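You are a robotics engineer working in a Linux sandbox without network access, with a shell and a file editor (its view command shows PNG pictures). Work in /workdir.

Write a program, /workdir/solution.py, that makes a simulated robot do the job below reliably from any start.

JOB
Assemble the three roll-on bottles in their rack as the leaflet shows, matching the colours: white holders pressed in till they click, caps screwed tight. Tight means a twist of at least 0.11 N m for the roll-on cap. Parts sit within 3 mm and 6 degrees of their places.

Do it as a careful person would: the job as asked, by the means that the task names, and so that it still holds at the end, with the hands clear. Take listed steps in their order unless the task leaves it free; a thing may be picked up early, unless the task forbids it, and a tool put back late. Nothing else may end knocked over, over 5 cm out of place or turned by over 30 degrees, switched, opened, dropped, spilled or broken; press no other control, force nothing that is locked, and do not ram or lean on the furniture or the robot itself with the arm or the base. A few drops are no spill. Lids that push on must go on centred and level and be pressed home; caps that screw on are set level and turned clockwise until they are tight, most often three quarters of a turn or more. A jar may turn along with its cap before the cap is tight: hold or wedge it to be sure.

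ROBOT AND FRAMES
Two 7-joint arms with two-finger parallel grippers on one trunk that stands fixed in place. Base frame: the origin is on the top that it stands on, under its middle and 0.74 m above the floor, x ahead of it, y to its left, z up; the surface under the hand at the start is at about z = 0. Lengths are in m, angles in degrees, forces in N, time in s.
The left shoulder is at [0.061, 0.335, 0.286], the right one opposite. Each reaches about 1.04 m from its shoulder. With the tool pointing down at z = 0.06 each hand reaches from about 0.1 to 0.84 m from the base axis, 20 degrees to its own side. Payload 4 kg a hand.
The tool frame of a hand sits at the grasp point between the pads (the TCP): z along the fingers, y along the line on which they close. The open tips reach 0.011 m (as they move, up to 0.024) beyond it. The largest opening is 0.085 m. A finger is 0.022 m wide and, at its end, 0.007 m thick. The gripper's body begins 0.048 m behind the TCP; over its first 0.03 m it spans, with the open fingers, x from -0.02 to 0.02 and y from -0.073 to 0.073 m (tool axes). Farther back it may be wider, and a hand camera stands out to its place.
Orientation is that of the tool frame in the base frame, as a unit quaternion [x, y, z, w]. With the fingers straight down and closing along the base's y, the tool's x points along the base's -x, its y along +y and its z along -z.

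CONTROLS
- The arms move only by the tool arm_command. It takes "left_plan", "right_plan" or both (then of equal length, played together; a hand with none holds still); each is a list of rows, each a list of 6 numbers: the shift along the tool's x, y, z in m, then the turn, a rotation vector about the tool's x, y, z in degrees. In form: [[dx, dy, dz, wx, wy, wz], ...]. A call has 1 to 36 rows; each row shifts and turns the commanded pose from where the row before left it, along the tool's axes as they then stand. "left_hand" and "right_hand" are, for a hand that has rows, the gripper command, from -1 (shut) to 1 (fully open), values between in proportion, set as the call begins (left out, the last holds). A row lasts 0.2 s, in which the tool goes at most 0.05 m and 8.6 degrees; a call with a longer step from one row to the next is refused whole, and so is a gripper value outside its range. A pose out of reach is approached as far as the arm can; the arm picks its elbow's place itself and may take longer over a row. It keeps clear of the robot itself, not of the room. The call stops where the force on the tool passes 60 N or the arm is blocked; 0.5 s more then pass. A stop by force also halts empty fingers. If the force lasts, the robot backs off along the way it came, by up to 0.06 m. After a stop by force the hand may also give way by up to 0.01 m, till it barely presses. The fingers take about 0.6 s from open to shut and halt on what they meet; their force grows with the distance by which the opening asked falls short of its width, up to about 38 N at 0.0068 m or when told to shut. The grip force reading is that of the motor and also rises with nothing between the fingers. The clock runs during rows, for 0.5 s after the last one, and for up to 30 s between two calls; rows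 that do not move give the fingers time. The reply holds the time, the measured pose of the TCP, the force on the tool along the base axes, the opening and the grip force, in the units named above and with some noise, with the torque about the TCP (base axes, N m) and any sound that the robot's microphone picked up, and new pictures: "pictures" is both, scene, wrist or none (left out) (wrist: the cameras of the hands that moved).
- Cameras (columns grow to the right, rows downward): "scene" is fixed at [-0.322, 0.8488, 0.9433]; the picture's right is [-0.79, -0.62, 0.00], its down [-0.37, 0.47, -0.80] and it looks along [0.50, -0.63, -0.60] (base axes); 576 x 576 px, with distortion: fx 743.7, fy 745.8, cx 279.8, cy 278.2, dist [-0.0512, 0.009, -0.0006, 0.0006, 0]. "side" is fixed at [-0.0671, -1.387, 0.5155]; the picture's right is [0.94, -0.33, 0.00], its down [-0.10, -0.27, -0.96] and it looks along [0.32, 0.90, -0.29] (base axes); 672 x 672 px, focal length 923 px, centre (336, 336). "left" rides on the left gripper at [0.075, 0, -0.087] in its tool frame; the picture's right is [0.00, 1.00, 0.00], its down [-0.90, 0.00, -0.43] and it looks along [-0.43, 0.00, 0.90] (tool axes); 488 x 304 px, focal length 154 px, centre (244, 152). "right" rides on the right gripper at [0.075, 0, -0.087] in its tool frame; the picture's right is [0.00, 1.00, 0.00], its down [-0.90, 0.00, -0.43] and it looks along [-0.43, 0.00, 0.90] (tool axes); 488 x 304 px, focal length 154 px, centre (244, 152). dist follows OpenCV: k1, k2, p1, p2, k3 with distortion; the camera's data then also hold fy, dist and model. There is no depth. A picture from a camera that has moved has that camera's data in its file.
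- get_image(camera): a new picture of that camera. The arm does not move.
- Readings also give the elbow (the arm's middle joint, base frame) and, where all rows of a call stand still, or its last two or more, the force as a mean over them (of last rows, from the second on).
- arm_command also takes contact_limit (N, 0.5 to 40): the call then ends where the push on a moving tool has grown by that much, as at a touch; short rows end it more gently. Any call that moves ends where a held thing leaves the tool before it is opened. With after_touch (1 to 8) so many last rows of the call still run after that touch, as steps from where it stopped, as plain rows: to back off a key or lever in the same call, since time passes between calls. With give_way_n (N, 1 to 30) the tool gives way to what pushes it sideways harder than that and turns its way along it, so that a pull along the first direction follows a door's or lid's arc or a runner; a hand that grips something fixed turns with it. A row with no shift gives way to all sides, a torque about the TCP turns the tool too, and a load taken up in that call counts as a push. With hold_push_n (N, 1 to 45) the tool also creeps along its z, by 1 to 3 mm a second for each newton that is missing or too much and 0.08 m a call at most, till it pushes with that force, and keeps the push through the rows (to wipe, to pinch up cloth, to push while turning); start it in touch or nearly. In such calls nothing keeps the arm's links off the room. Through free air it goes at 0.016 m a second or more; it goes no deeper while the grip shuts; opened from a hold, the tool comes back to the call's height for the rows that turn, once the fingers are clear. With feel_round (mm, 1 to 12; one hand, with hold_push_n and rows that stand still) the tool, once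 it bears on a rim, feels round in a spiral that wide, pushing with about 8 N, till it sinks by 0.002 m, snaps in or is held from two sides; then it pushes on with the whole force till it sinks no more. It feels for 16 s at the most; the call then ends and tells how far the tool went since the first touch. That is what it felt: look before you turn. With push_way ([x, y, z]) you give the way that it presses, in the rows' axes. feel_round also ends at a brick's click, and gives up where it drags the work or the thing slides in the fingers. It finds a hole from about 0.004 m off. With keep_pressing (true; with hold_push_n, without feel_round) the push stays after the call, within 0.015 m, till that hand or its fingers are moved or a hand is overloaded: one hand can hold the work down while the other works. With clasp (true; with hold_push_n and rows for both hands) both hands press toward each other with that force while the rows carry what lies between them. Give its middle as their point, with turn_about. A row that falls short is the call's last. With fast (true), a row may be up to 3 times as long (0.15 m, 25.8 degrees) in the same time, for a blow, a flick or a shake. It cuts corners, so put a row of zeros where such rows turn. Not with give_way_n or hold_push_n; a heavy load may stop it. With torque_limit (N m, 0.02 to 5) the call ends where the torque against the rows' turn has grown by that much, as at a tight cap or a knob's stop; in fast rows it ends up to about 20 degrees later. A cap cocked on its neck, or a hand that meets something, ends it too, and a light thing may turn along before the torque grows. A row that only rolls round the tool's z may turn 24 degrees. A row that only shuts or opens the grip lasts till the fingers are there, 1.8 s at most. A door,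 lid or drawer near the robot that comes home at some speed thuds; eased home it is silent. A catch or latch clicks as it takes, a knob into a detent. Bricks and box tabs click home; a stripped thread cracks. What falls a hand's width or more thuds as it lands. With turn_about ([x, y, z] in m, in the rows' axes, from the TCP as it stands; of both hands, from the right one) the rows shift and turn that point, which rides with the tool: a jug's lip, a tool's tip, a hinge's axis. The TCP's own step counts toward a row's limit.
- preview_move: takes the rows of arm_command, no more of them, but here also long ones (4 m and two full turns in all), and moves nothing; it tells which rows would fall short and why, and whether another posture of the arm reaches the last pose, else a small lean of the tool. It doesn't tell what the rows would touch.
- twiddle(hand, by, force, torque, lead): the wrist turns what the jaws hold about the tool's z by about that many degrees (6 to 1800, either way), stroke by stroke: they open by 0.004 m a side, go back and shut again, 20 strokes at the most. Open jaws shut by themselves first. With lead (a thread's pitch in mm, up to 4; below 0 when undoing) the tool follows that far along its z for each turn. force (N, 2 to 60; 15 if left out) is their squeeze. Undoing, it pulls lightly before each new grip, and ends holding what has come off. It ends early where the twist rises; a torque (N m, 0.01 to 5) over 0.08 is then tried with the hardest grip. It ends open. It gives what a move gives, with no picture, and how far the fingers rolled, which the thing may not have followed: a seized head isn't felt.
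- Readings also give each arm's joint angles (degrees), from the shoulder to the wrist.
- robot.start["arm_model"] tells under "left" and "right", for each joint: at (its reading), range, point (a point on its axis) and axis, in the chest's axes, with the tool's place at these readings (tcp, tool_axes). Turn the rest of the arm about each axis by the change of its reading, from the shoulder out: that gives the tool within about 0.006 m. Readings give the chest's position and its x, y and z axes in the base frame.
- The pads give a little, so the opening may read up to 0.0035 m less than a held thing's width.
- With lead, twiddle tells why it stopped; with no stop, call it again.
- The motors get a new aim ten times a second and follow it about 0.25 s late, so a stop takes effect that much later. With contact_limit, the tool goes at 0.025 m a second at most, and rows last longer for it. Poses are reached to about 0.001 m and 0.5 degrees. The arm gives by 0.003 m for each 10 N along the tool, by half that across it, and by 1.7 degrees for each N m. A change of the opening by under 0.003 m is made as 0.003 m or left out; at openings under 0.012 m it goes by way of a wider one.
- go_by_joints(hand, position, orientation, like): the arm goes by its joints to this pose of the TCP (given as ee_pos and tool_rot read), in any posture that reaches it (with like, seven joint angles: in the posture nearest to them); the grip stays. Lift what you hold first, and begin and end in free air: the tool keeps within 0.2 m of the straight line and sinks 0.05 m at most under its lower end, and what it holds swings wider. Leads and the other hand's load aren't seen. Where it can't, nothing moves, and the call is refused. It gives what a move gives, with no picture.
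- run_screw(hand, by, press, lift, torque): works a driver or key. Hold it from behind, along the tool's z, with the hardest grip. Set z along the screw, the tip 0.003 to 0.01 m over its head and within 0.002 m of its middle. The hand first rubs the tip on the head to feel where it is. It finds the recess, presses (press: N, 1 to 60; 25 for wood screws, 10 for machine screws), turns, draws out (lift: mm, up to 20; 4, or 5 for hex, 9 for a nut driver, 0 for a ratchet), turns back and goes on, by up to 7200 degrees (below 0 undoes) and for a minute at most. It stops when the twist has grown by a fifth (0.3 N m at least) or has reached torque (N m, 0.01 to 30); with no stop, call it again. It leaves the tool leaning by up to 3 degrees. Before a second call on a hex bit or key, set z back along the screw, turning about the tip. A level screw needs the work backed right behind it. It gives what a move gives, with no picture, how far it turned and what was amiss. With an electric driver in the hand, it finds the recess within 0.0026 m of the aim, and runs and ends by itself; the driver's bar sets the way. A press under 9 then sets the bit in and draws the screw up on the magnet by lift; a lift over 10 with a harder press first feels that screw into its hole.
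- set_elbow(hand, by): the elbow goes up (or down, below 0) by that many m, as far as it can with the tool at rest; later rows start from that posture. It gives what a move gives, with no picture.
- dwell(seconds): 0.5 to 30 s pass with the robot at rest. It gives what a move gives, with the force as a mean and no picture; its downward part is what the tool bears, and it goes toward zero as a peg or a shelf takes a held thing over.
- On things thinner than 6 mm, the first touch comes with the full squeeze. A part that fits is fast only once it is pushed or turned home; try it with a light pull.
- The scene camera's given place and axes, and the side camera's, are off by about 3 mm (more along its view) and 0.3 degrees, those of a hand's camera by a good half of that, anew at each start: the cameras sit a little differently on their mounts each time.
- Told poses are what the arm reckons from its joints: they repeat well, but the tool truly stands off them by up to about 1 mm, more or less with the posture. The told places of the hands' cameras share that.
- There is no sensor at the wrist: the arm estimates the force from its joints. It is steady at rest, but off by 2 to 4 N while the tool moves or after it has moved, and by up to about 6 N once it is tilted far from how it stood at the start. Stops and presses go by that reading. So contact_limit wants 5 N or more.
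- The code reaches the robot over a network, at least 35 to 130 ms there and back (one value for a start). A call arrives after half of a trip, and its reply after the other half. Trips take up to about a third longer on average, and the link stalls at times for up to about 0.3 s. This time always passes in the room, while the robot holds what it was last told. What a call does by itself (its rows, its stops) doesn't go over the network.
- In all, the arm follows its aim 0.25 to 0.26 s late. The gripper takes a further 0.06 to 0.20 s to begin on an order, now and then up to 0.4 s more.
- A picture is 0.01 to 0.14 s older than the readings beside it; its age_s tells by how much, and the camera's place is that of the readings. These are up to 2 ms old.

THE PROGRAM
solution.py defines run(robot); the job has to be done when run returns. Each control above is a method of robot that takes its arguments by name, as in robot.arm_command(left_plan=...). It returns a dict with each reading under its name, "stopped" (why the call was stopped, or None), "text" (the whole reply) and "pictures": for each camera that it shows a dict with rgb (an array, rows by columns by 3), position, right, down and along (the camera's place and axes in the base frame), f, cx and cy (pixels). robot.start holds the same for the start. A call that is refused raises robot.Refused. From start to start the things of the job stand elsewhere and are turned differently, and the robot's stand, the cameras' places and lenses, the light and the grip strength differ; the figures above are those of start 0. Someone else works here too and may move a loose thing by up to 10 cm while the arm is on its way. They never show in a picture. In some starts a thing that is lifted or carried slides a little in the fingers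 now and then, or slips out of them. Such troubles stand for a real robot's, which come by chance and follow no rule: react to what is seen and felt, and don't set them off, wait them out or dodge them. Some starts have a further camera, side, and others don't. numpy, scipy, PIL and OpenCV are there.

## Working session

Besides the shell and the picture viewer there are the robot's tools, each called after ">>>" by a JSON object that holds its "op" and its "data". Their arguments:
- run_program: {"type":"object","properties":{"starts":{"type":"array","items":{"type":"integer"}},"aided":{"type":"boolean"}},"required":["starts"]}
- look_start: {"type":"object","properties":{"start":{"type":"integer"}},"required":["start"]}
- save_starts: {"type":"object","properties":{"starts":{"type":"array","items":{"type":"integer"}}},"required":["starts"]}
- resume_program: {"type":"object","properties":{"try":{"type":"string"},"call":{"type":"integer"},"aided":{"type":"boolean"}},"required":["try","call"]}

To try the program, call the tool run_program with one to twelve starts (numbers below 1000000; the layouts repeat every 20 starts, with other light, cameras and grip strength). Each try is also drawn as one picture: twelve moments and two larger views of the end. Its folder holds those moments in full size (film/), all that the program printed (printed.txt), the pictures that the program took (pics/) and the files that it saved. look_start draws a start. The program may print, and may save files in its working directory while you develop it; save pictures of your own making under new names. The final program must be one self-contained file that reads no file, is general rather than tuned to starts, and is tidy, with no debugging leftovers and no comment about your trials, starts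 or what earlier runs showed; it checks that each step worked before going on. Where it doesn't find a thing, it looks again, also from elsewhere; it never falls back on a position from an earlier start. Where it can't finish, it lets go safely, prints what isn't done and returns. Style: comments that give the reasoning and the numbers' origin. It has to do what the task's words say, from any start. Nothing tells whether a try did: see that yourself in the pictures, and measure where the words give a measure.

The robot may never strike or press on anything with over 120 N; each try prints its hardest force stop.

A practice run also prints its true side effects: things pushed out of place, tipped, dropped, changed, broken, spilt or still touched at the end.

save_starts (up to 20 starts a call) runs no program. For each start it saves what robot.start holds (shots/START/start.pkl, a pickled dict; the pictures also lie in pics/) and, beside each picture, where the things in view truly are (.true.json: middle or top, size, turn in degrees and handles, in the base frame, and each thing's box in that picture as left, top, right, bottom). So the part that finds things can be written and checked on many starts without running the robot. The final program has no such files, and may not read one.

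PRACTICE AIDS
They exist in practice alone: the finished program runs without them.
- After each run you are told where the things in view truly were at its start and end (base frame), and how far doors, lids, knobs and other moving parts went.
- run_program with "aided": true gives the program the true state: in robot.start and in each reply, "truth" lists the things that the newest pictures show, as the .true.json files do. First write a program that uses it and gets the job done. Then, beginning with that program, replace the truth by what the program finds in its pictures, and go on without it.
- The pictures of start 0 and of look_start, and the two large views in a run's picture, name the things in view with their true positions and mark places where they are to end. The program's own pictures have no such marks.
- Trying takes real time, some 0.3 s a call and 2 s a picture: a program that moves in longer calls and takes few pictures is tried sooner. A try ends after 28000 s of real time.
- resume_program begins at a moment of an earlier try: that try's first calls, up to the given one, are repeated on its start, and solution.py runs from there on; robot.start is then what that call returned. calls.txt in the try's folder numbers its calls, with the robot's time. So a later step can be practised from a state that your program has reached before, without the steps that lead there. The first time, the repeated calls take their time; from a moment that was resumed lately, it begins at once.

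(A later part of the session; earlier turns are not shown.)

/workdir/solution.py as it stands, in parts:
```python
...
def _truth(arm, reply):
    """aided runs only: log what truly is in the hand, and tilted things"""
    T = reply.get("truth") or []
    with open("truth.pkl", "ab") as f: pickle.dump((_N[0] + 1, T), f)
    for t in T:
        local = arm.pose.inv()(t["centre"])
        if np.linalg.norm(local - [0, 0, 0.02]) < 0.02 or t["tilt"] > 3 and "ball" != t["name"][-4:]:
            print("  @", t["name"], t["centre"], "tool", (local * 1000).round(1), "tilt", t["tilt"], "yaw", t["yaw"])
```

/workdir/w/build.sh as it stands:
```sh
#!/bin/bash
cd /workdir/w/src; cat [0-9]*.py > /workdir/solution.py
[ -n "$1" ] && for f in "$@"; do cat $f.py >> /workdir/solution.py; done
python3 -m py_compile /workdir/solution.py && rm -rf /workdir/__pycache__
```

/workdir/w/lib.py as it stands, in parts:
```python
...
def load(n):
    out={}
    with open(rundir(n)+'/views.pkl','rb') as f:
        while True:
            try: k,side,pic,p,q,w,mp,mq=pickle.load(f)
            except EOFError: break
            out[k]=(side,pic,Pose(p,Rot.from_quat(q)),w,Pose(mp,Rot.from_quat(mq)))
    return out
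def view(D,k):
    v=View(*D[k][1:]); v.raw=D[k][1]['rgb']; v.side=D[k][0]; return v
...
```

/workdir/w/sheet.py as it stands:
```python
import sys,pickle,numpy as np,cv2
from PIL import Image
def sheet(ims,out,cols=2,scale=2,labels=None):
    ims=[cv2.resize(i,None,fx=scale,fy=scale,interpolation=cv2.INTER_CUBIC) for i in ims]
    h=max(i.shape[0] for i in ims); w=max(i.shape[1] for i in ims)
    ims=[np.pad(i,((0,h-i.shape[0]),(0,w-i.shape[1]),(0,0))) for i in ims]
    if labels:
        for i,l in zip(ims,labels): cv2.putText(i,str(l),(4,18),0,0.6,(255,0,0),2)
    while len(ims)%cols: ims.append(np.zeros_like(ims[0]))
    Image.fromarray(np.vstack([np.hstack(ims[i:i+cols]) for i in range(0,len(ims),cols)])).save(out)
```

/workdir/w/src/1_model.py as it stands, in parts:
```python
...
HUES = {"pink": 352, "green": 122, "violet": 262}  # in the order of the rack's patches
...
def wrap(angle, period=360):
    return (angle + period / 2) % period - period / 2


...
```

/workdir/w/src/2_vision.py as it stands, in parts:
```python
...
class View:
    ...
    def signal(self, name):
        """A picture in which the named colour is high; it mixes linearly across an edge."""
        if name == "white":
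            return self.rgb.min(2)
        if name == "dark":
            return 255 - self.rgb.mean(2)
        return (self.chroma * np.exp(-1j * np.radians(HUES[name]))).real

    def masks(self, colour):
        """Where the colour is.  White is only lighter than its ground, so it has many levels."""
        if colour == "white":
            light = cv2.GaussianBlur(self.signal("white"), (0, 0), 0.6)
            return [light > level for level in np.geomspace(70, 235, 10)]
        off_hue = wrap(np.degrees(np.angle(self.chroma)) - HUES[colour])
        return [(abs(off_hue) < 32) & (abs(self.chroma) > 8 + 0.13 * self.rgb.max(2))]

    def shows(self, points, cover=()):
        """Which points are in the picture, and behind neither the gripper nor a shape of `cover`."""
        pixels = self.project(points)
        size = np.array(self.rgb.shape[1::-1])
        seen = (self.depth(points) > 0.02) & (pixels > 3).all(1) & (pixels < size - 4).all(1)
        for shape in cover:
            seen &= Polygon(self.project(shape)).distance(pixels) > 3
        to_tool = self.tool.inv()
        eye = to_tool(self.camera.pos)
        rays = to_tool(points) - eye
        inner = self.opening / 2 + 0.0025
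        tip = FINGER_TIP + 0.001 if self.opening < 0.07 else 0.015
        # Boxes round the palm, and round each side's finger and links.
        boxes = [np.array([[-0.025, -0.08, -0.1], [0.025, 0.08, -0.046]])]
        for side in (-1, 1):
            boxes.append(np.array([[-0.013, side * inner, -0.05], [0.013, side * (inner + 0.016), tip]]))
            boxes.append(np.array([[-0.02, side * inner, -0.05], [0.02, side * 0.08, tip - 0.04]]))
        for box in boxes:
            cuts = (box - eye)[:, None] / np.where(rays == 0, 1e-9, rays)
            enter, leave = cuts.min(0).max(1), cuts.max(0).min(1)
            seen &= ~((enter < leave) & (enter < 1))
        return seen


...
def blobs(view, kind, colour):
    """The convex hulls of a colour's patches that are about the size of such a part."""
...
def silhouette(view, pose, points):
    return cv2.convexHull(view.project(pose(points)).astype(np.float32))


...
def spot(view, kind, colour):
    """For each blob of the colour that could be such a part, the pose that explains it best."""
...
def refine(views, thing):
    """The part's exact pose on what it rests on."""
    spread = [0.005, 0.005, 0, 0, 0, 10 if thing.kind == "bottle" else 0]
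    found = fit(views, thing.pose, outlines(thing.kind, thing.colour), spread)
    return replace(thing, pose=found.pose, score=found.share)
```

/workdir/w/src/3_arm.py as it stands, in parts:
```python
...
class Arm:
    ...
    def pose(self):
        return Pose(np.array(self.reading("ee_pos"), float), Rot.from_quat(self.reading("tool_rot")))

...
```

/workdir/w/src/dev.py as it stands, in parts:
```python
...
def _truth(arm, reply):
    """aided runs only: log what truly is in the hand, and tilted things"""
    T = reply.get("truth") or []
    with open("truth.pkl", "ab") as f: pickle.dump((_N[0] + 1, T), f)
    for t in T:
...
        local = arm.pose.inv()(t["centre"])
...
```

```bash
cd /workdir/w; sed -i 's/or t\["tilt"\] > 3/or t.get("tilt", 0) > 3/; s/"tilt", t\["tilt"\], "yaw", t\["yaw"\]/"tilt", t.get("tilt"), "yaw", t.get("yaw")/; s/local = arm.pose.inv()(t\["centre"\])/if "centre" not in t: continue\n        local = arm.pose.inv()(t["centre"])/' src/dev.py; tail -12 src/dev.py; grep -E "#|@|heard" /workdir/runs/011_start7/printed.txt | cut -c1-220 | sed -n 1,200p
```

```text
    finally: print("real", round(_time.time() - t0), "cpu", round(_time.process_time()))

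_last = {}
def _truth(arm, reply):
    """aided runs only: log what truly is in the hand, and tilted things"""
    T = reply.get("truth") or []
    with open("truth.pkl", "ab") as f: pickle.dump((_N[0] + 1, T), f)
    for t in T:
        if "centre" not in t: continue
        local = arm.pose.inv()(t["centre"])
        if np.linalg.norm(local - [0, 0, 0.02]) < 0.02 or t.get("tilt", 0) > 3 and "ball" != t["name"][-4:]:
            print("  @", t["name"], t["centre"], "tool", (local * 1000).round(1), "tilt", t.get("tilt"), "yaw", t.get("yaw"))
  # calibration [0.2123 0.1968 0.    ] -149.00478790306926 1.0 [-0.0004  0.0014 -0.0022] [-0.1576 -0.0173 -0.0325]
  # calibration [0.2113 0.195  0.    ] -149.05881614939537 1.0 [-0.0007 -0.0005 -0.0002] [-0.0512  0.125  -0.0061]
  # ===== bottle pink
  # survey []
  # survey [([0.414, 0.455, 0.005], 0.86), ([0.414, 0.454, 0.005], 0.84)]
  # close [([0.4138, 0.4531, 0.005], np.float64(2.4), 0.98)]
  @ roll-on bottle [0.414, 0.454, 0.04] tool [ 1.   0.1 24. ] tilt 1 yaw -88.0
  # in hand [-1.0254  0.855  -0.3109] 0.9 0.79
  @ roll-on bottle [0.273, 0.222, 0.08] tool [ 1.2 -0.1 23.9] tilt 0 yaw -149.0
  # in hand [-0.3328 -0.3004  0.3772] 0.5 0.74
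  # rack [-0.5317 -0.1576  0.    ] -0.17674023646432602 0.9876543209876543 80
  @ roll-on bottle [0.144, 0.186, 0.165] tool [ 1.  -0.5 24.3] tilt 0 yaw -149.0
  # rack [0.1031 0.1145 0.    ] -0.023163561444960123 1.0 207
  @ roll-on bottle [0.274, 0.222, 0.08] tool [ 1.9  0.1 24.2] tilt 0 yaw -149.0
  # in hand [-0.5358 -0.0028  0.5898] 0.5 0.74
  # rack [-0.7256 -0.3129  0.    ] -0.05025512459039305 0.9878048780487805 81
  # lined up [ 0.3688  0.6083 -0.3112]
  # foot 0.009899961521694443 [-0.2312  0.7083 -0.0112]
  # rack [0.2946 0.1864 0.    ] 0.027194141946210948 1.0 123
  # inspect bottle [-0.2815 -0.6167  0.    ] 0.9894736842105263
  # ===== bottle green
  # survey [([0.419, 0.381, 0.005], 0.73), ([0.418, 0.386, 0.005], 0.71)]
  # close [([0.4176, 0.3816, 0.005], np.float64(2.0), 0.92)]
  @ roll-on bottle [0.418, 0.382, 0.04] tool [ 0.6  0.4 24.1] tilt 0 yaw -88.0
  # in hand [-1.3825  1.181  -0.5982] -0.4 0.76
  @ roll-on bottle [0.216, 0.188, 0.078] tool [ 1.2  0.3 24.9] tilt 0 yaw -149.0
  # in hand [-1.334   0.1042 -0.3504] 0.0 0.72
  # rack [-0.3065  0.4193  0.    ] -0.1006156048030391 1.0 187
  # lined up [-0.3459  0.2173  0.3801]
  # foot 0.010075386180376025 [-0.0459  0.0173  0.0047]
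  # rack [ 0.8502 -0.5907  0.    ] 0.41130876493130586 1.0 180
  # inspect bottle [ 0.4043 -0.5815  0.    ] 0.75
  # ===== bottle violet
  # survey [([0.41, 0.526, 0.005], 0.87), ([0.409, 0.524, 0.005], 0.84)]
  # close [([0.4097, 0.5251, 0.005], np.float64(4.7), 0.88)]
  @ roll-on bottle [0.409, 0.526, 0.04] tool [ 1.4 -0.3 24.3] tilt 0 yaw -86.0
  # in hand [-0.3956  0.9247  0.5394] 1.1 0.76
  @ roll-on bottle [0.161, 0.153, 0.078] tool [ 1.7 -0.2 24.4] tilt 0 yaw 121.0
  # in hand [-0.6451 -0.7029 -0.899 ] 0.8 0.8
  # rack [0. 0. 0.] 0.0 0.0 0
  @ roll-on bottle [0.162, 0.276, 0.17] tool [ 1.8 -0.4 25. ] tilt 0 yaw 121.0
  # rack [0.1437 0.2928 0.    ] -0.21499817925891307 1.0 216
  @ roll-on bottle [0.16, 0.153, 0.08] tool [ 1.6 -0.1 24.6] tilt 0 yaw 121.0
  # in hand [-0.8397 -0.227  -1.1915] 0.6 0.77
  # rack [0. 0. 0.] 0.0 0.0 0
  # lined up [-0.0067  0.0969 -0.2015]
  # foot 0.009915568593809855 [-0.6067  0.5969 -0.0171]
  # rack [-0.282   1.0679  0.    ] -0.3830627471573962 1.0 23
  # inspect bottle [ 0.5021 -0.0088  0.    ] 0.5873015873015873
  # ===== holder pink
  # survey [([0.293, 0.447, 0.005], 0.84), ([0.296, 0.374, 0.005], 0.82), ([0.289, 0.519, 0.005], 0.76), ([0.296, 0.376, 0.005], 0.8), ([0.292, 0.448, 0.005], 0.85), ([0.287, 0.522, 0.005], 0.75)]
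  # close [([0.2896, 0.5187, 0.005], np.float64(0.0), 0.95), ([0.294, 0.4471, 0.005], np.float64(0.0), 0.98), ([0.2941, 0.365, 0.005], np.float64(0.0), 0.64)]
  @ ball holder [0.295, 0.447, 0.015] tool [ 0.8  0.5 25.3] tilt 0 yaw -87.0
  # in hand [-0.4669  0.4333  0.8715] 2.2 0.7
  @ ball holder [0.273, 0.223, 0.104] tool [ 0.2  0.1 25.9] tilt 0 yaw -41.0
  # in hand [-0.6161  0.8726 -0.5547] 2.2 0.65
  # rack [-0.7585 -0.5295  0.    ] -0.01622469811545102 1.0 164
  # lined up [ 0.054  -0.0805 -0.3   ]
  # foot 0.07720017361047059 [ 0.154  -0.0805 -0.0002]
      170.2 l [272.4 221.3 106.5] h76.0 l0.1 w22.7 g32.5 F[0.2, -0.6, 15.0] T0.09 q[ 32  13   6 140  -3  27 -99] heard: snap
  # pressed 15 [ 0.0007 -0.0004  0.0712]
  # rack [0.3131 0.115  0.    ] 0.03068562506891226 1.0 168
  # inspect holder [0.6369 0.1005 0.    ] 0.9473684210526315
  # ===== holder green
  # survey [([0.293, 0.447, 0.005], 0.84), ([0.296, 0.374, 0.005], 0.82), ([0.289, 0.519, 0.005], 0.76), ([0.296, 0.376, 0.005], 0.8), ([0.292, 0.448, 0.005], 0.85), ([0.287, 0.522, 0.005], 0.75)]
  # close [([0.2979, 0.3753, 0.005], np.float64(0.0), 0.97), ([0.0783, 0.1864, 0.005], np.float64(0.0), 0.0), ([0.2894, 0.5189, 0.005], np.float64(0.0), 0.75), ([0.2074, 0.3286, 0.005], np.float64(0.0), 0.26), ([0.2535, 
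  @ ball holder [0.299, 0.376, 0.015] tool [ 1.  0. 25.] tilt 0 yaw -87.0
  # in hand [-0.7499 -0.2646  0.0433] 2.2 0.69
  @ ball holder [0.217, 0.187, 0.104] tool [ 0.7 -0.  24.3] tilt 0 yaw -81.0
  # in hand [ 0.5168 -0.1379  1.4166] 1.1 0.61
  # rack [0.0724 0.1076 0.    ] 0.14786154413738473 0.9722222222222222 70
  @ ball holder [0.136, 0.2, 0.165] tool [ 0.6 -0.  24.5] tilt 0 yaw -81.0
  # rack [0.0123 0.2163 0.    ] -0.07121145626064163 1.0 212
  @ ball holder [0.216, 0.188, 0.104] tool [ 0.   0.5 25.1] tilt 0 yaw -81.0
  # in hand [0.2866 0.0108 1.2577] 1.2 0.58
  # rack [ 0.0132 -0.1583  0.    ] 0.15417061152678002 1.0 74
  # lined up [0.2405 0.2824 0.2003]
  # foot 0.0767106433442237 [ 0.5405  0.0824 -0.0104]
      196.2 l [218.3 188.8 106.5] h16.0 l5.1 w22.7 g33.1 F[-1.3, 3.2, 13.2] T0.02 q[ 13  14 -26 141   4  29 -59] heard: snap
  # pressed 15 [0.0006 0.0001 0.0715]
  # rack [ 0.166  -0.0983  0.    ] 0.2580864568768959 1.0 90
  # inspect holder [ 0.328  -0.1081  0.    ] 0.8560606060606061
  # ===== holder violet
  # survey [([0.293, 0.447, 0.005], 0.84), ([0.296, 0.374, 0.005], 0.82), ([0.289, 0.519, 0.005], 0.76), ([0.296, 0.376, 0.005], 0.8), ([0.292, 0.448, 0.005], 0.85), ([0.287, 0.522, 0.005], 0.75)]
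  # close [([0.2901, 0.5191, 0.005], np.float64(0.0), 0.99), ([0.305, 0.6268, 0.005], np.float64(0.0), 0.0), ([0.1095, 0.0846, 0.005], np.float64(0.0), 0.0)]
  @ ball holder [0.291, 0.52, 0.015] tool [ 1.5  0.5 25.3] tilt 0 yaw -87.0
  # in hand [-1.3427  0.3136 -0.2788] 3.0 0.8
  @ ball holder [0.159, 0.152, 0.104] tool [ 1.7  0.  24.8] tilt 1 yaw 145.0
  # in hand [ 0.7251 -0.0768 -0.9185] 0.5 0.64
  # rack [0. 0. 0.] 0.0 0.0 0
  @ ball holder [0.196, 0.282, 0.165] tool [ 0.9  0.1 24.5] tilt 1 yaw 145.0
  # rack [0.1103 0.0567 0.    ] -0.25059837644778327 1.0 209
  @ ball holder [0.159, 0.153, 0.104] tool [ 1.3 -0.1 25.4] tilt 0 yaw 144.0
  # in hand [ 1.4292 -0.3395 -0.0541] 0.9 0.67
  # rack [0. 0. 0.] 0.0 0.0 0
  # lined up [ 0.341  -0.2598  0.2972]
  # foot 0.07740084803712781 [ 0.141  -0.1598 -0.0036]
  # pressed 15 [ 0.0003 -0.0006  0.0773]
      227.6 l [159.  152.4 105.2] h-89.0 l5.2 w22.7 g33.6 F[2.0, 5.7, 26.3] T0.14 q[ 32  17 -39 141  23  33   0] heard: snap
  # pressed 28 [-0.      0.0004  0.0699]
  # rack [0. 0. 0.] 0.0 0.0 0
  # inspect holder [0.9189 0.3973 0.    ] 0.8296296296296296
  # ===== ball pink
  # survey []
  # survey [([0.249, -0.312, 0.005], 0.53), ([0.249, -0.31, 0.005], 0.52)]
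```

```bash
cd /workdir/w; cat > t1.py <<'E'
from lib import *
D=load((11,1)); D7=load((11,7))
ims=[D[37][1]['rgb'],D[38][1]['rgb'],D7[45][1]['rgb'],D7[46][1]['rgb']]
sheet(ims,'/workdir/w/z.png',2,1.8,[37,38,45,46])
E
python3 t1.py
```

```text
(no output)
```

View /workdir/w/z.png

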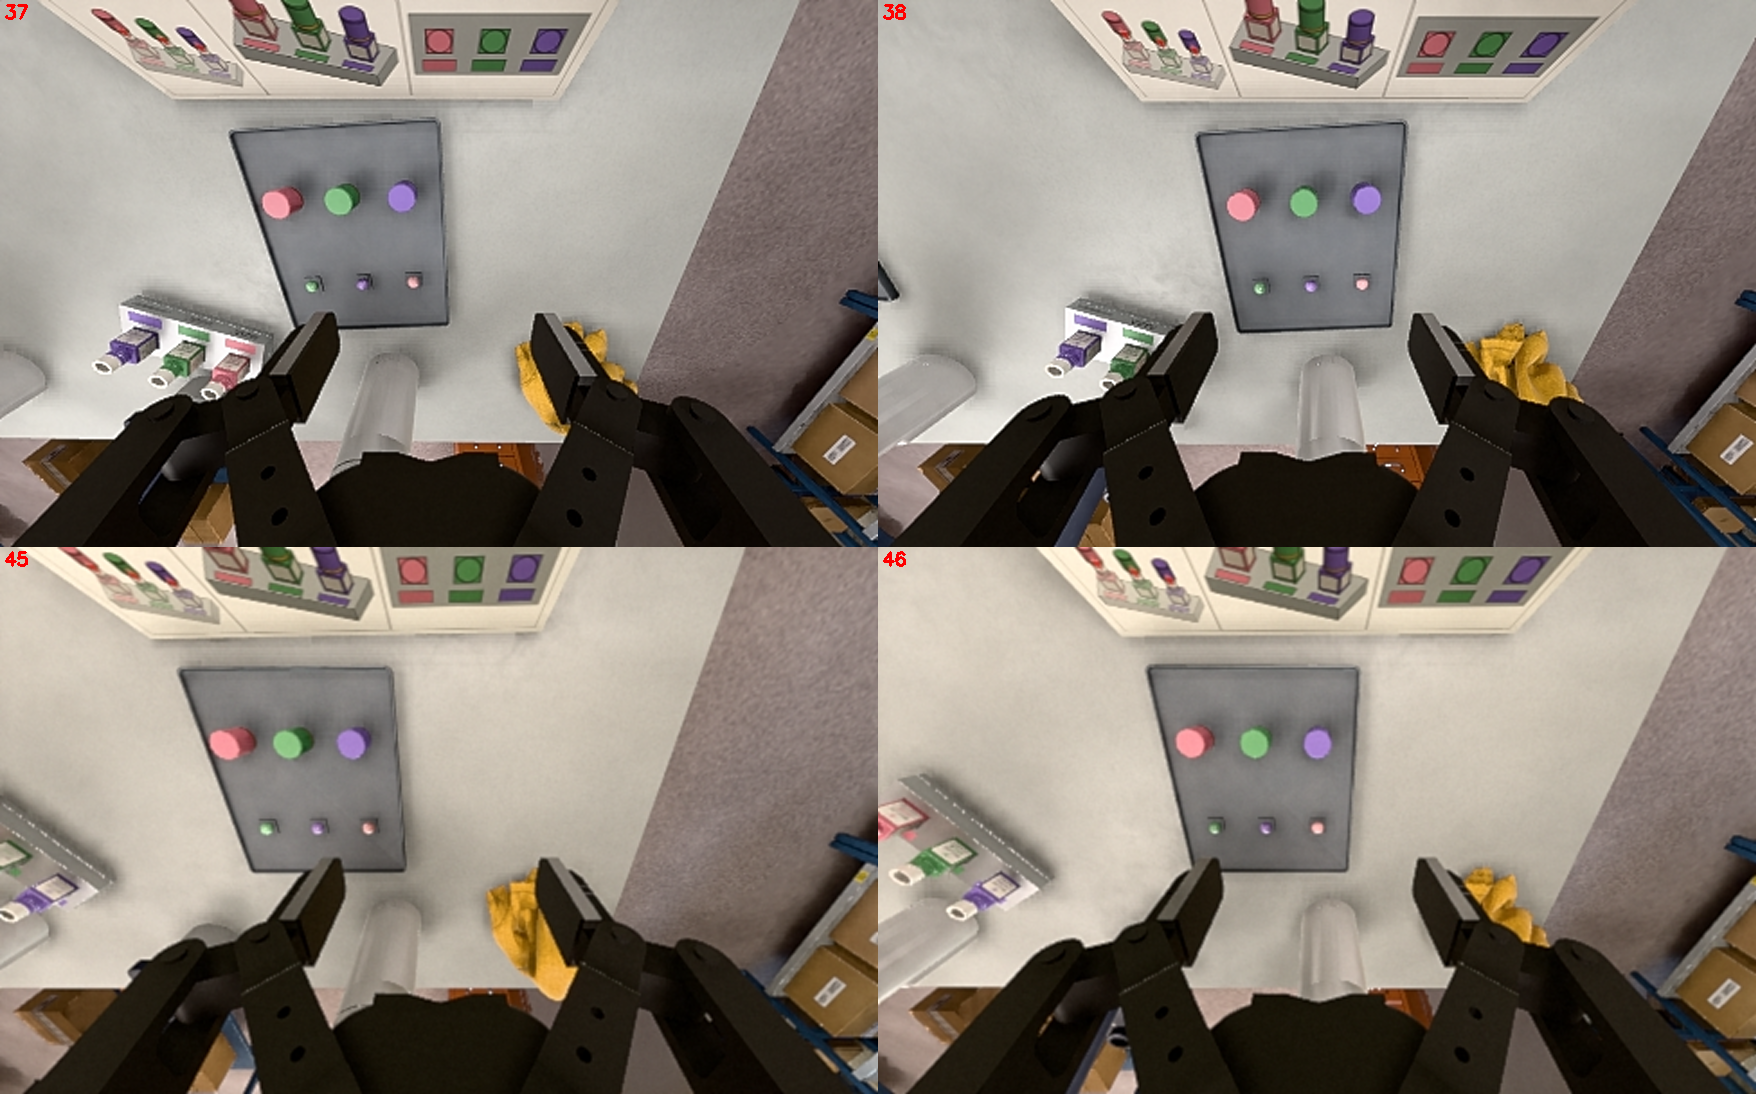

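```bash
cd /workdir/w; cat > t1.py <<'E'
from lib import *
ims=[]
for r,ks in (((11,1),(37,38)),((11,7),(45,46))):
  D=load(r)
  for k in ks:
    v=view(D,k)
    im=cv2.resize(v.raw,None,fx=12,fy=12,interpolation=cv2.INTER_NEAREST)
    for c in HUES:
        for b in blobs(v,'ball',c): cv2.polylines(im,[np.int32((b+.5)*12)],True,(255,255,0),1)
        for t in spot(v,'ball',c):
            s=silhouette(v,t.pose,t.points); cv2.polylines(im,[np.int32((s+.5)*12)],True,(0,255,255),1)
            f=refine([v],t)
            print(k,c,t.pose.pos,round(t.score,2),f.pose.pos,round(f.score,2))
    x0=130 if k==45 else 165 if k==37 else 175 if k==46 else 200
    ims.append(im[145*12:170*12,x0*12:(x0+85)*12])
sheet(ims,'/workdir/w/z.png',1,1,[37,38,45,46])
E
python3 t1.py
```

```text
37 pink [ 0.2459 -0.3758  0.005 ] 0.51 [ 0.2449 -0.375   0.005 ] 1.0
37 green [ 0.2384 -0.2331  0.005 ] 0.62 [ 0.2372 -0.2313  0.005 ] 1.0
37 green [ 0.5237 -0.1279  0.005 ] 0.54 [ 0.5247 -0.1305  0.005 ] 0.53
37 green [ 0.5024 -0.2856  0.005 ] 0.47 [ 0.5024 -0.2856  0.005 ] 0.0
37 violet [ 0.241  -0.3035  0.005 ] 0.84 [ 0.2417 -0.3028  0.005 ] 1.0
37 violet [ 0.5165 -0.1648  0.005 ] 0.5 [ 0.5139 -0.1631  0.005 ] 0.42
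37 violet [ 0.4935 -0.3309  0.005 ] 0.46 [ 0.4933 -0.3279  0.005 ] 0.34
38 pink [ 0.2468 -0.3752  0.005 ] 0.49 [ 0.2445 -0.3757  0.005 ] 1.0
38 green [ 0.5227 -0.1517  0.005 ] 0.69 [ 0.5234 -0.1523  0.005 ] 0.56
38 green [ 0.2382 -0.2324  0.005 ] 0.52 [ 0.2372 -0.2313  0.005 ] 1.0
38 violet [ 0.2405 -0.3033  0.005 ] 0.79 [ 0.2405 -0.3033  0.005 ] 1.0
38 violet [ 0.5162 -0.1852  0.005 ] 0.71 [ 0.5169 -0.1868  0.005 ] 0.57
38 violet [ 0.512  -0.5363  0.005 ] 0.48 [ 0.5125 -0.538   0.005 ] 0.54
45 pink [ 0.2494 -0.3119  0.005 ] 0.53 [ 0.2468 -0.3099  0.005 ] 0.86
45 green [ 0.2475 -0.1676  0.005 ] 0.59 [ 0.246  -0.1657  0.005 ] 1.0
45 green [ 0.5396 -0.2521  0.005 ] 0.52 [ 0.5397 -0.248   0.005 ] 0.55
45 green [ 0.5352 -0.1003  0.005 ] 0.5 [ 0.5369 -0.1026  0.005 ] 0.57
45 violet [ 0.2466 -0.2378  0.005 ] 0.9 [ 0.246  -0.2377  0.005 ] 1.0
45 violet [ 0.5352 -0.3023  0.005 ] 0.5 [ 0.5363 -0.3049  0.005 ] 0.58
45 violet [ 0.5282 -0.4918  0.005 ] 0.45 [ 0.5285 -0.4955  0.005 ] 0.46
46 pink [ 0.2495 -0.3101  0.005 ] 0.54 [ 0.2476 -0.3097  0.005 ] 1.0
46 pink [ 0.532  -0.0958  0.005 ] 0.52 [ 0.5379 -0.0931  0.005 ] 0.86
46 green [ 0.5356 -0.1236  0.005 ] 0.59 [ 0.5363 -0.1257  0.005 ] 0.7
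46 green [ 0.2487 -0.1664  0.005 ] 0.51 [ 0.2468 -0.1651  0.005 ] 1.0
46 green [ 0.5378 -0.2788  0.005 ] 0.5 [ 0.5389 -0.2829  0.005 ] 0.47
46 violet [ 0.2468 -0.237   0.005 ] 0.85 [ 0.246 -0.237  0.005] 1.0
46 violet [ 0.5285 -0.1577  0.005 ] 0.58 [ 0.526  -0.1567  0.005 ] 0.5
46 violet [ 0.5283 -0.5101  0.005 ] 0.5 [ 0.529  -0.5123  0.005 ] 0.5
```

View /workdir/w/z.png

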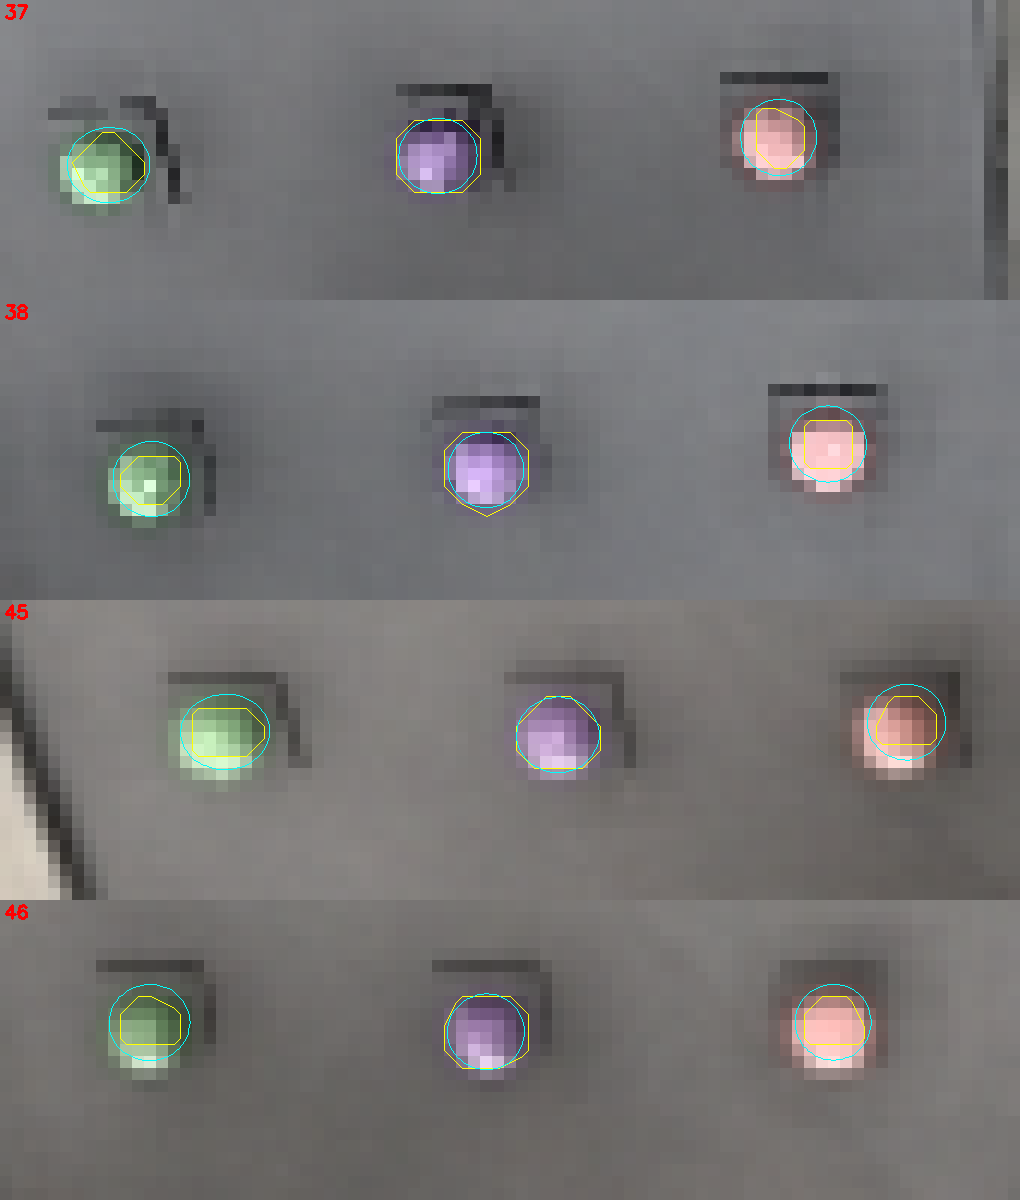

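```bash
cd /workdir/w; python3 - <<'E'
p='src/2_vision.py'; s=open(p).read()
old=s[s.index('        """Where the colour is.  White is only lighter'):s.index('    def shows(')]
new='''        """Where the colour is, at several levels: balls are pale, and white is only lighter than its ground."""
        if colour == "white":
            light = cv2.GaussianBlur(self.signal("white"), (0, 0), 0.6)
            return [light > level for level in np.geomspace(70, 235, 10)]
        in_hue = abs(wrap(np.degrees(np.angle(self.chroma)) - HUES[colour])) < 32
        return [in_hue & (abs(self.chroma) > level * (8 + 0.13 * self.rgb.max(2))) for level in (1, 0.75, 0.55)]

'''
s=s.replace(old,new); open(p,'w').write(s)
E
python3 t1.py | awk '$5<0.3 || $4<0.3' | head -20; ./build.sh dev
```

```text
37 pink [ 0.2456 -0.375   0.005 ] 0.91 [ 0.2449 -0.375   0.005 ] 1.0
37 pink [ 0.102  -0.6154  0.005 ] 0.56 [ 0.102  -0.6154  0.005 ] 0.0
37 pink [ 0.4965 -0.1206  0.005 ] 0.53 [ 0.5013 -0.1191  0.005 ] 0.39
37 pink [ 0.5064 -0.1734  0.005 ] 0.47 [ 0.5025 -0.1706  0.005 ] 0.31
37 pink [ 0.1219 -0.5886  0.005 ] 0.46 [ 0.1219 -0.5886  0.005 ] 0.0
37 green [ 0.2377 -0.2316  0.005 ] 0.9 [ 0.2372 -0.2311  0.005 ] 1.0
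37 green [ 0.5236 -0.1285  0.005 ] 0.58 [ 0.5247 -0.1307  0.005 ] 0.45
37 green [ 0.5024 -0.2856  0.005 ] 0.47 [ 0.5024 -0.2856  0.005 ] 0.0
37 violet [ 0.241  -0.3035  0.005 ] 0.84 [ 0.2417 -0.3028  0.005 ] 1.0
37 violet [ 0.517  -0.1647  0.005 ] 0.63 [ 0.5183 -0.1674  0.005 ] 0.5
37 violet [ 0.4942 -0.3311  0.005 ] 0.48 [ 0.4933 -0.3282  0.005 ] 0.34
38 pink [ 0.246  -0.3759  0.005 ] 0.88 [ 0.2445 -0.3757  0.005 ] 1.0
38 pink [ 0.0778 -0.5825  0.005 ] 0.6 [ 0.0778 -0.5825  0.005 ] 0.0
38 pink [ 0.5065 -0.1892  0.005 ] 0.49 [ 0.5031 -0.1859  0.005 ] 0.33
38 green [ 0.238  -0.2313  0.005 ] 0.9 [ 0.2372 -0.2313  0.005 ] 1.0
38 green [ 0.5228 -0.1521  0.005 ] 0.72 [ 0.5233 -0.1523  0.005 ] 0.56
38 green [ 0.5024 -0.2998  0.005 ] 0.45 [ 0.5038 -0.3053  0.005 ] 0.34
38 violet [ 0.2405 -0.3033  0.005 ] 0.79 [ 0.2405 -0.3033  0.005 ] 1.0
38 violet [ 0.5163 -0.1851  0.005 ] 0.73 [ 0.517  -0.1868  0.005 ] 0.57
38 violet [ 0.512  -0.5363  0.005 ] 0.48 [ 0.5125 -0.538   0.005 ] 0.54
```

>>> {"op": "run_program", "data": {"starts": [1,7], "aided": true}}

```text
start 1: the program ran to its end; ended at 586 s after 350 calls; force stops 0; side effects: none; picture: runs/012_start1/film.png
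truly, at the start (base frame, m): capping rack middle [0.14, -0.039, 0.015], turned 69.0 degrees; roll-on bottle middle [0.422, 0.405, 0.04], turned -96.0 degrees; roller ball middle [0.244, -0.375, 0.013], turned -87.0 degrees; roll-on bottle middle [0.415, 0.333, 0.04], turned -96.0 degrees; roller ball middle [0.237, -0.231, 0.013], turned -87.0 degrees; roll-on bottle middle [0.43, 0.477, 0.04], turned -96.0 degrees; roller ball middle [0.24, -0.303, 0.013], turned -87.0 degrees; ball holder middle [0.311, 0.489, 0.015], turned -96.0 degrees; roll-on cap middle [0.356, -0.225, 0.023], turned -87.0 degrees; ball holder middle [0.303, 0.418, 0.015], turned -96.0 degrees; roll-on cap middle [0.36, -0.296, 0.023], turned -87.0 degrees; ball holder middle [0.295, 0.346, 0.015], turned -96.0 degrees; roll-on cap middle [0.364, -0.368, 0.023], turned -87.0 degrees; roll-on leaflet middle [0.56, -0.33, 0.133], turned -90.0 degrees; second roll-on tray middle [0.3, -0.3, 0.006], turned -87.0 degrees; first roll-on tray middle [0.363, 0.411, 0.006], turned -96.0 degrees
truly, at the end (base frame, m): capping rack middle [0.14, -0.039, 0.015], turned 69.0 degrees; roll-on bottle middle [0.12, -0.106, 0.065], turned 160.0 degrees; roller ball middle [0.12, -0.106, 0.109], turned -21.0 degrees; roll-on bottle middle [0.139, -0.045, 0.065], turned 158.0 degrees; roller ball middle [0.139, -0.044, 0.109], turned -100.0 degrees; roll-on bottle middle [0.156, 0.026, 0.045], turned 69.0 degrees; roller ball middle [0.156, 0.026, 0.089], turned -73.0 degrees; ball holder middle [0.12, -0.106, 0.101], turned -146.0 degrees; roll-on cap middle [0.12, -0.106, 0.104], turned 48.0 degrees; ball holder middle [0.156, 0.026, 0.081], turned -136.0 degrees; roll-on cap middle [0.139, -0.045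, 0.104], turned 60.0 degrees; ball holder middle [0.139, -0.045, 0.101], turned -119.0 degrees; roll-on cap middle [0.156, 0.026, 0.084], turned 142.0 degrees; second roll-on tray middle [0.3, -0.3, 0.006], turned -87.0 degrees; roll-on leaflet middle [0.56, -0.33, 0.133], turned -90.0 degrees; first roll-on tray middle [0.363, 0.411, 0.006], turned -96.0 degrees
e is now the measured one
      563.7 r [156.8  26.5  99. ] h34.1 l0.6 w30.4 g30.7 F[-0.7, 0.4, -0.6] T0.17 q[ 33  44 -64 117  52  53 -91] 
      565.2 r [156.8  26.5  99. ] h34.1 l0.6 w42.0 g0.0 F[-0.8, 0.6, -0.7] T0.18 q[ 33  44 -64 117  52  53 -91] 
  # stroke 574.5561591869867 0.17 0.18 [0.0008 0.0012 0.0608]
      567.0 r [156.9  26.5  99. ] h34.2 l0.6 w30.4 g30.9 F[-0.9, 0.9, -0.6] T0.18 q[ 33  44 -64 117  52  53 -91] 
      567.9 r [157.1  26.7  98.7] h30.9 l0.8 w30.4 g30.5 F[1.3, 0.9, -0.7] T0.01 q[ 34  43 -62 117  50  52 -94] stopped in row 2 (right hand): the torque grew by the amount asked; the commanded pose is now the measured one
      569.3 r [157.1  26.7  98.7] h30.9 l0.8 w30.4 g30.6 F[1.2, 1.2, -0.7] T0.0 q[ 34  43 -62 117  50  52 -94] 
      570.8 r [157.1  26.7  98.6] h31.3 l0.8 w42.4 g0.2 F[0.6, 0.8, -0.8] T0.09 q[ 34  43 -62 117  51  52 -93] 
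  # stroke 577.8927640266264 0.0 0.09 [0.0012 0.0015 0.0604]
      572.4 r [157.1  26.7  98.7] h31.3 l0.8 w30.4 g30.5 F[0.7, 0.8, -0.6] T0.1 q[ 34  43 -62 117  51  52 -93] 
      573.4 r [157.3  26.6  98.5] h25.0 l0.7 w30.8 g30.8 F[0.1, 0.9, 0.0] T0.08 q[ 35  42 -60 117  49  50 -98] stopped in row 3 (right hand): the torque grew by the amount asked; the commanded pose is now the measured one
      574.7 r [157.3  26.8  98.5] h25.0 l0.7 w30.8 g31.0 F[0.1, 0.9, 0.0] T0.08 q[ 35  42 -60 117  49  50 -98] 
      576.3 r [157.3  26.8  98.5] h25.0 l0.7 w41.6 g0.0 F[0.1, 1.1, 0.1] T0.08 q[ 35  42 -60 117  49  50 -98] 
  # stroke 584.2600135535414 0.08 0.08 [0.0015 0.0015 0.0603]
      578.0 r [157.3  26.8  98.5] h25.0 l0.7 w30.8 g30.7 F[0.1, 1.1, 0.1] T0.09 q[ 35  42 -60 117  49  50 -98] 
      579.4 r [156.9  26.8 148.9] h25.0 l0.7 w30.8 g30.8 F[0.7, -0.1, -0.5] T0.15 q[ 31  37 -67 114  42  57 -93] 
  @ roller ball [0.155, 0.025, 0.139] tool [-2.6  0.8  9.9] tilt 72 yaw -90.0
  @ ball holder [0.155, 0.025, 0.131] tool [-2.7  0.9 17.9] tilt 1 yaw -136.0
  @ roll-on cap [0.155, 0.025, 0.134] tool [-2.7  0.8 14.9] tilt 0 yaw 143.0
    [view 62 right]
  # rack [ 0.1484 -0.0439  0.    ] 0.05003360766630749 0.8805031446540881 140
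  # inspect cap [ 1.9843 -1.4662  0.    ] 0.29464285714285715
      583.4 r [ 329.7 -330.6  329.6] h44.9 l0.1 w85.2 g0.1 F[-1.3, 0.7, 0.3] T0.17 q[ -59   50 -124  106   40  103  -21] 
      586.1 r [ 330.1 -330.4  329.4] h44.9 l0.1 w85.2 g0.0 F[-0.4, -0.4, 0.9] T0.05 q[-100   12 -111  106   12   79   31] right hand out of reach, approached as far as the arm can: row 1
real 1141 cpu 9

start 7: the program ran to its end; ended at 707 s after 415 calls; force stops 0; side effects: none; picture: runs/012_start7/film.png
truly, at the start (base frame, m): capping rack middle [0.212, 0.196, 0.015], turned -149.0 degrees; roll-on bottle middle [0.415, 0.454, 0.04], turned -87.0 degrees; roller ball middle [0.245, -0.31, 0.013], turned -90.0 degrees; roll-on bottle middle [0.419, 0.382, 0.04], turned -87.0 degrees; roller ball middle [0.245, -0.166, 0.013], turned -90.0 degrees; roll-on bottle middle [0.411, 0.526, 0.04], turned -87.0 degrees; roller ball middle [0.245, -0.238, 0.013], turned -90.0 degrees; ball holder middle [0.291, 0.52, 0.015], turned -87.0 degrees; roll-on cap middle [0.365, -0.166, 0.023], turned -90.0 degrees; ball holder middle [0.295, 0.448, 0.015], turned -87.0 degrees; roll-on cap middle [0.365, -0.238, 0.023], turned -90.0 degrees; ball holder middle [0.299, 0.376, 0.015], turned -87.0 degrees; roll-on cap middle [0.365, -0.31, 0.023], turned -90.0 degrees; first roll-on tray middle [0.355, 0.451, 0.006], turned -87.0 degrees; second roll-on tray middle [0.305, -0.238, 0.006], turned -90.0 degrees; roll-on leaflet middle [0.57, -0.308, 0.133], turned -90.0 degrees
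truly, at the end (base frame, m): capping rack middle [0.212, 0.196, 0.015], turned -149.0 degrees; roll-on bottle middle [0.227, 0.292, 0.021], turned 52.0 degrees; roller ball middle [0.254, 0.327, 0.028], turned 136.0 degrees; roll-on bottle middle [0.229, 0.207, 0.046], turned 123.0 degrees; roll-on bottle middle [0.159, 0.154, 0.045], turned 121.0 degrees; roller ball middle [0.159, 0.154, 0.089], turned -1.0 degrees; ball holder middle [0.159, 0.154, 0.081], turned 144.0 degrees; roll-on cap middle [0.25, 0.322, 0.027], turned -34.0 degrees; ball holder middle [0.24, 0.242, 0.046], turned -17.0 degrees; roll-on cap middle [0.241, 0.244, 0.046], turned 162.0 degrees; ball holder middle [0.249, 0.32, 0.027], turned 149.0 degrees; roll-on cap middle [0.407, -0.259, 0.023], turned -110.0 degrees; second roll-on tray middle [0.305, -0.238, 0.006], turned -90.0 degrees; roll-on leaflet middle [0.57, -0.308, 0.133], turned -90.0 degrees; first roll-on tray middle [0.355, 0.451, 0.006], turned -87.0 degrees; second soap mould tray middle [0.515, -0.526, -0.185], turned -90.0 degrees
33.6] tilt 90 yaw 123.0
  @ roll-on cap [0.25, 0.322, 0.027] tool [ -79.6 -200.9  252.8] tilt 81 yaw -34.0
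  @ ball holder [0.24, 0.242, 0.046] tool [ -89.9 -121.   233.7] tilt 90 yaw -17.0
  @ roll-on cap [0.241, 0.244, 0.046] tool [ -88.9 -123.   233.7] tilt 90 yaw 162.0
  @ ball holder [0.249, 0.32, 0.027] tool [ -80.6 -198.9  252.8] tilt 81 yaw 149.0
  @ roll-on cap [0.329, 0.12, 0.26] tool [-0.9  0.9 19.6] tilt 0 yaw 170.0
    [view 108 right]
      696.8 r [179.7  40.  280.4] h40.0 l0.4 w30.8 g33.4 F[0.4, 1.8, 0.2] T-0.15 q[ 91  13  24  97  -6  71 -26] 
  @ roll-on bottle [0.227, 0.292, 0.021] tool [ 199.8 -162.6  258.2] tilt 81 yaw 52.0
  @ roll-on bottle [0.229, 0.207, 0.046] tool [146.6 -96.2 233.5] tilt 90 yaw 123.0
  @ roll-on cap [0.25, 0.322, 0.027] tool [ 236.7 -170.9  251.9] tilt 81 yaw -34.0
  @ ball holder [0.24, 0.242, 0.046] tool [ 177.5 -116.   233.3] tilt 90 yaw -17.0
  @ roll-on cap [0.241, 0.244, 0.046] tool [ 179.5 -116.9  233.3] tilt 90 yaw 162.0
  @ ball holder [0.249, 0.32, 0.027] tool [ 234.6 -170.   252. ] tilt 81 yaw 149.0
  @ roll-on cap [0.18, 0.039, 0.26] tool [-0.3  1.  20.4] tilt 1 yaw -150.0
    [view 109 right]
Trying again: the rack is not to be seen.
  @ roll-on bottle [0.227, 0.292, 0.021] tool [ 199.8 -162.6  258.2] tilt 81 yaw 52.0
  @ roll-on bottle [0.229, 0.207, 0.046] tool [146.6 -96.2 233.5] tilt 90 yaw 123.0
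  @ roll-on cap [0.25, 0.322, 0.027] tool [ 236.7 -170.9  251.9] tilt 81 yaw -34.0
  @ ball holder [0.24, 0.242, 0.046] tool [ 177.5 -116.   233.3] tilt 90 yaw -17.0
  @ roll-on cap [0.241, 0.244, 0.046] tool [ 179.5 -116.9  233.3] tilt 90 yaw 162.0
  @ ball holder [0.249, 0.32, 0.027] tool [ 234.6 -170.   252. ] tilt 81 yaw 149.0
  @ roll-on cap [0.18, 0.039, 0.26] tool [-0.3  1.  20.4] tilt 1 yaw -150.0
    [view 110 right]
      702.2 r [ 407.5 -258.3   63.4] h79.9 l0.0 w30.8 g33.5 F[0.6, 1.1, 0.6] T-0.08 q[ 30  31  25 123 -26  31  94] 
      704.2 r [ 407.8 -258.2   43. ] h79.9 l0.0 w30.8 g32.7 F[0.6, 0.5, 0.2] T0.0 q[ 28  34  22 124 -28  27  96] stopped in row 1 (right hand): the force on the tool changed by as much as was asked; the commanded pose now lies on the row's line, as far along as the tool got
      705.8 r [ 407.8 -258.2   42.9] h79.9 l0.0 w42.8 g0.1 F[0.6, 0.4, -0.3] T0.01 q[ 28  34  22 124 -28  27  96] 
      707.3 r [ 407.7 -257.9   92.9] h79.9 l0.0 w42.8 g0.0 F[-0.2, -1.3, -0.7] T-0.07 q[ 32  27  28 122 -21  36  90] 
Not done: the violet bottle's cap is not in place.
real 1285 cpu 34
```

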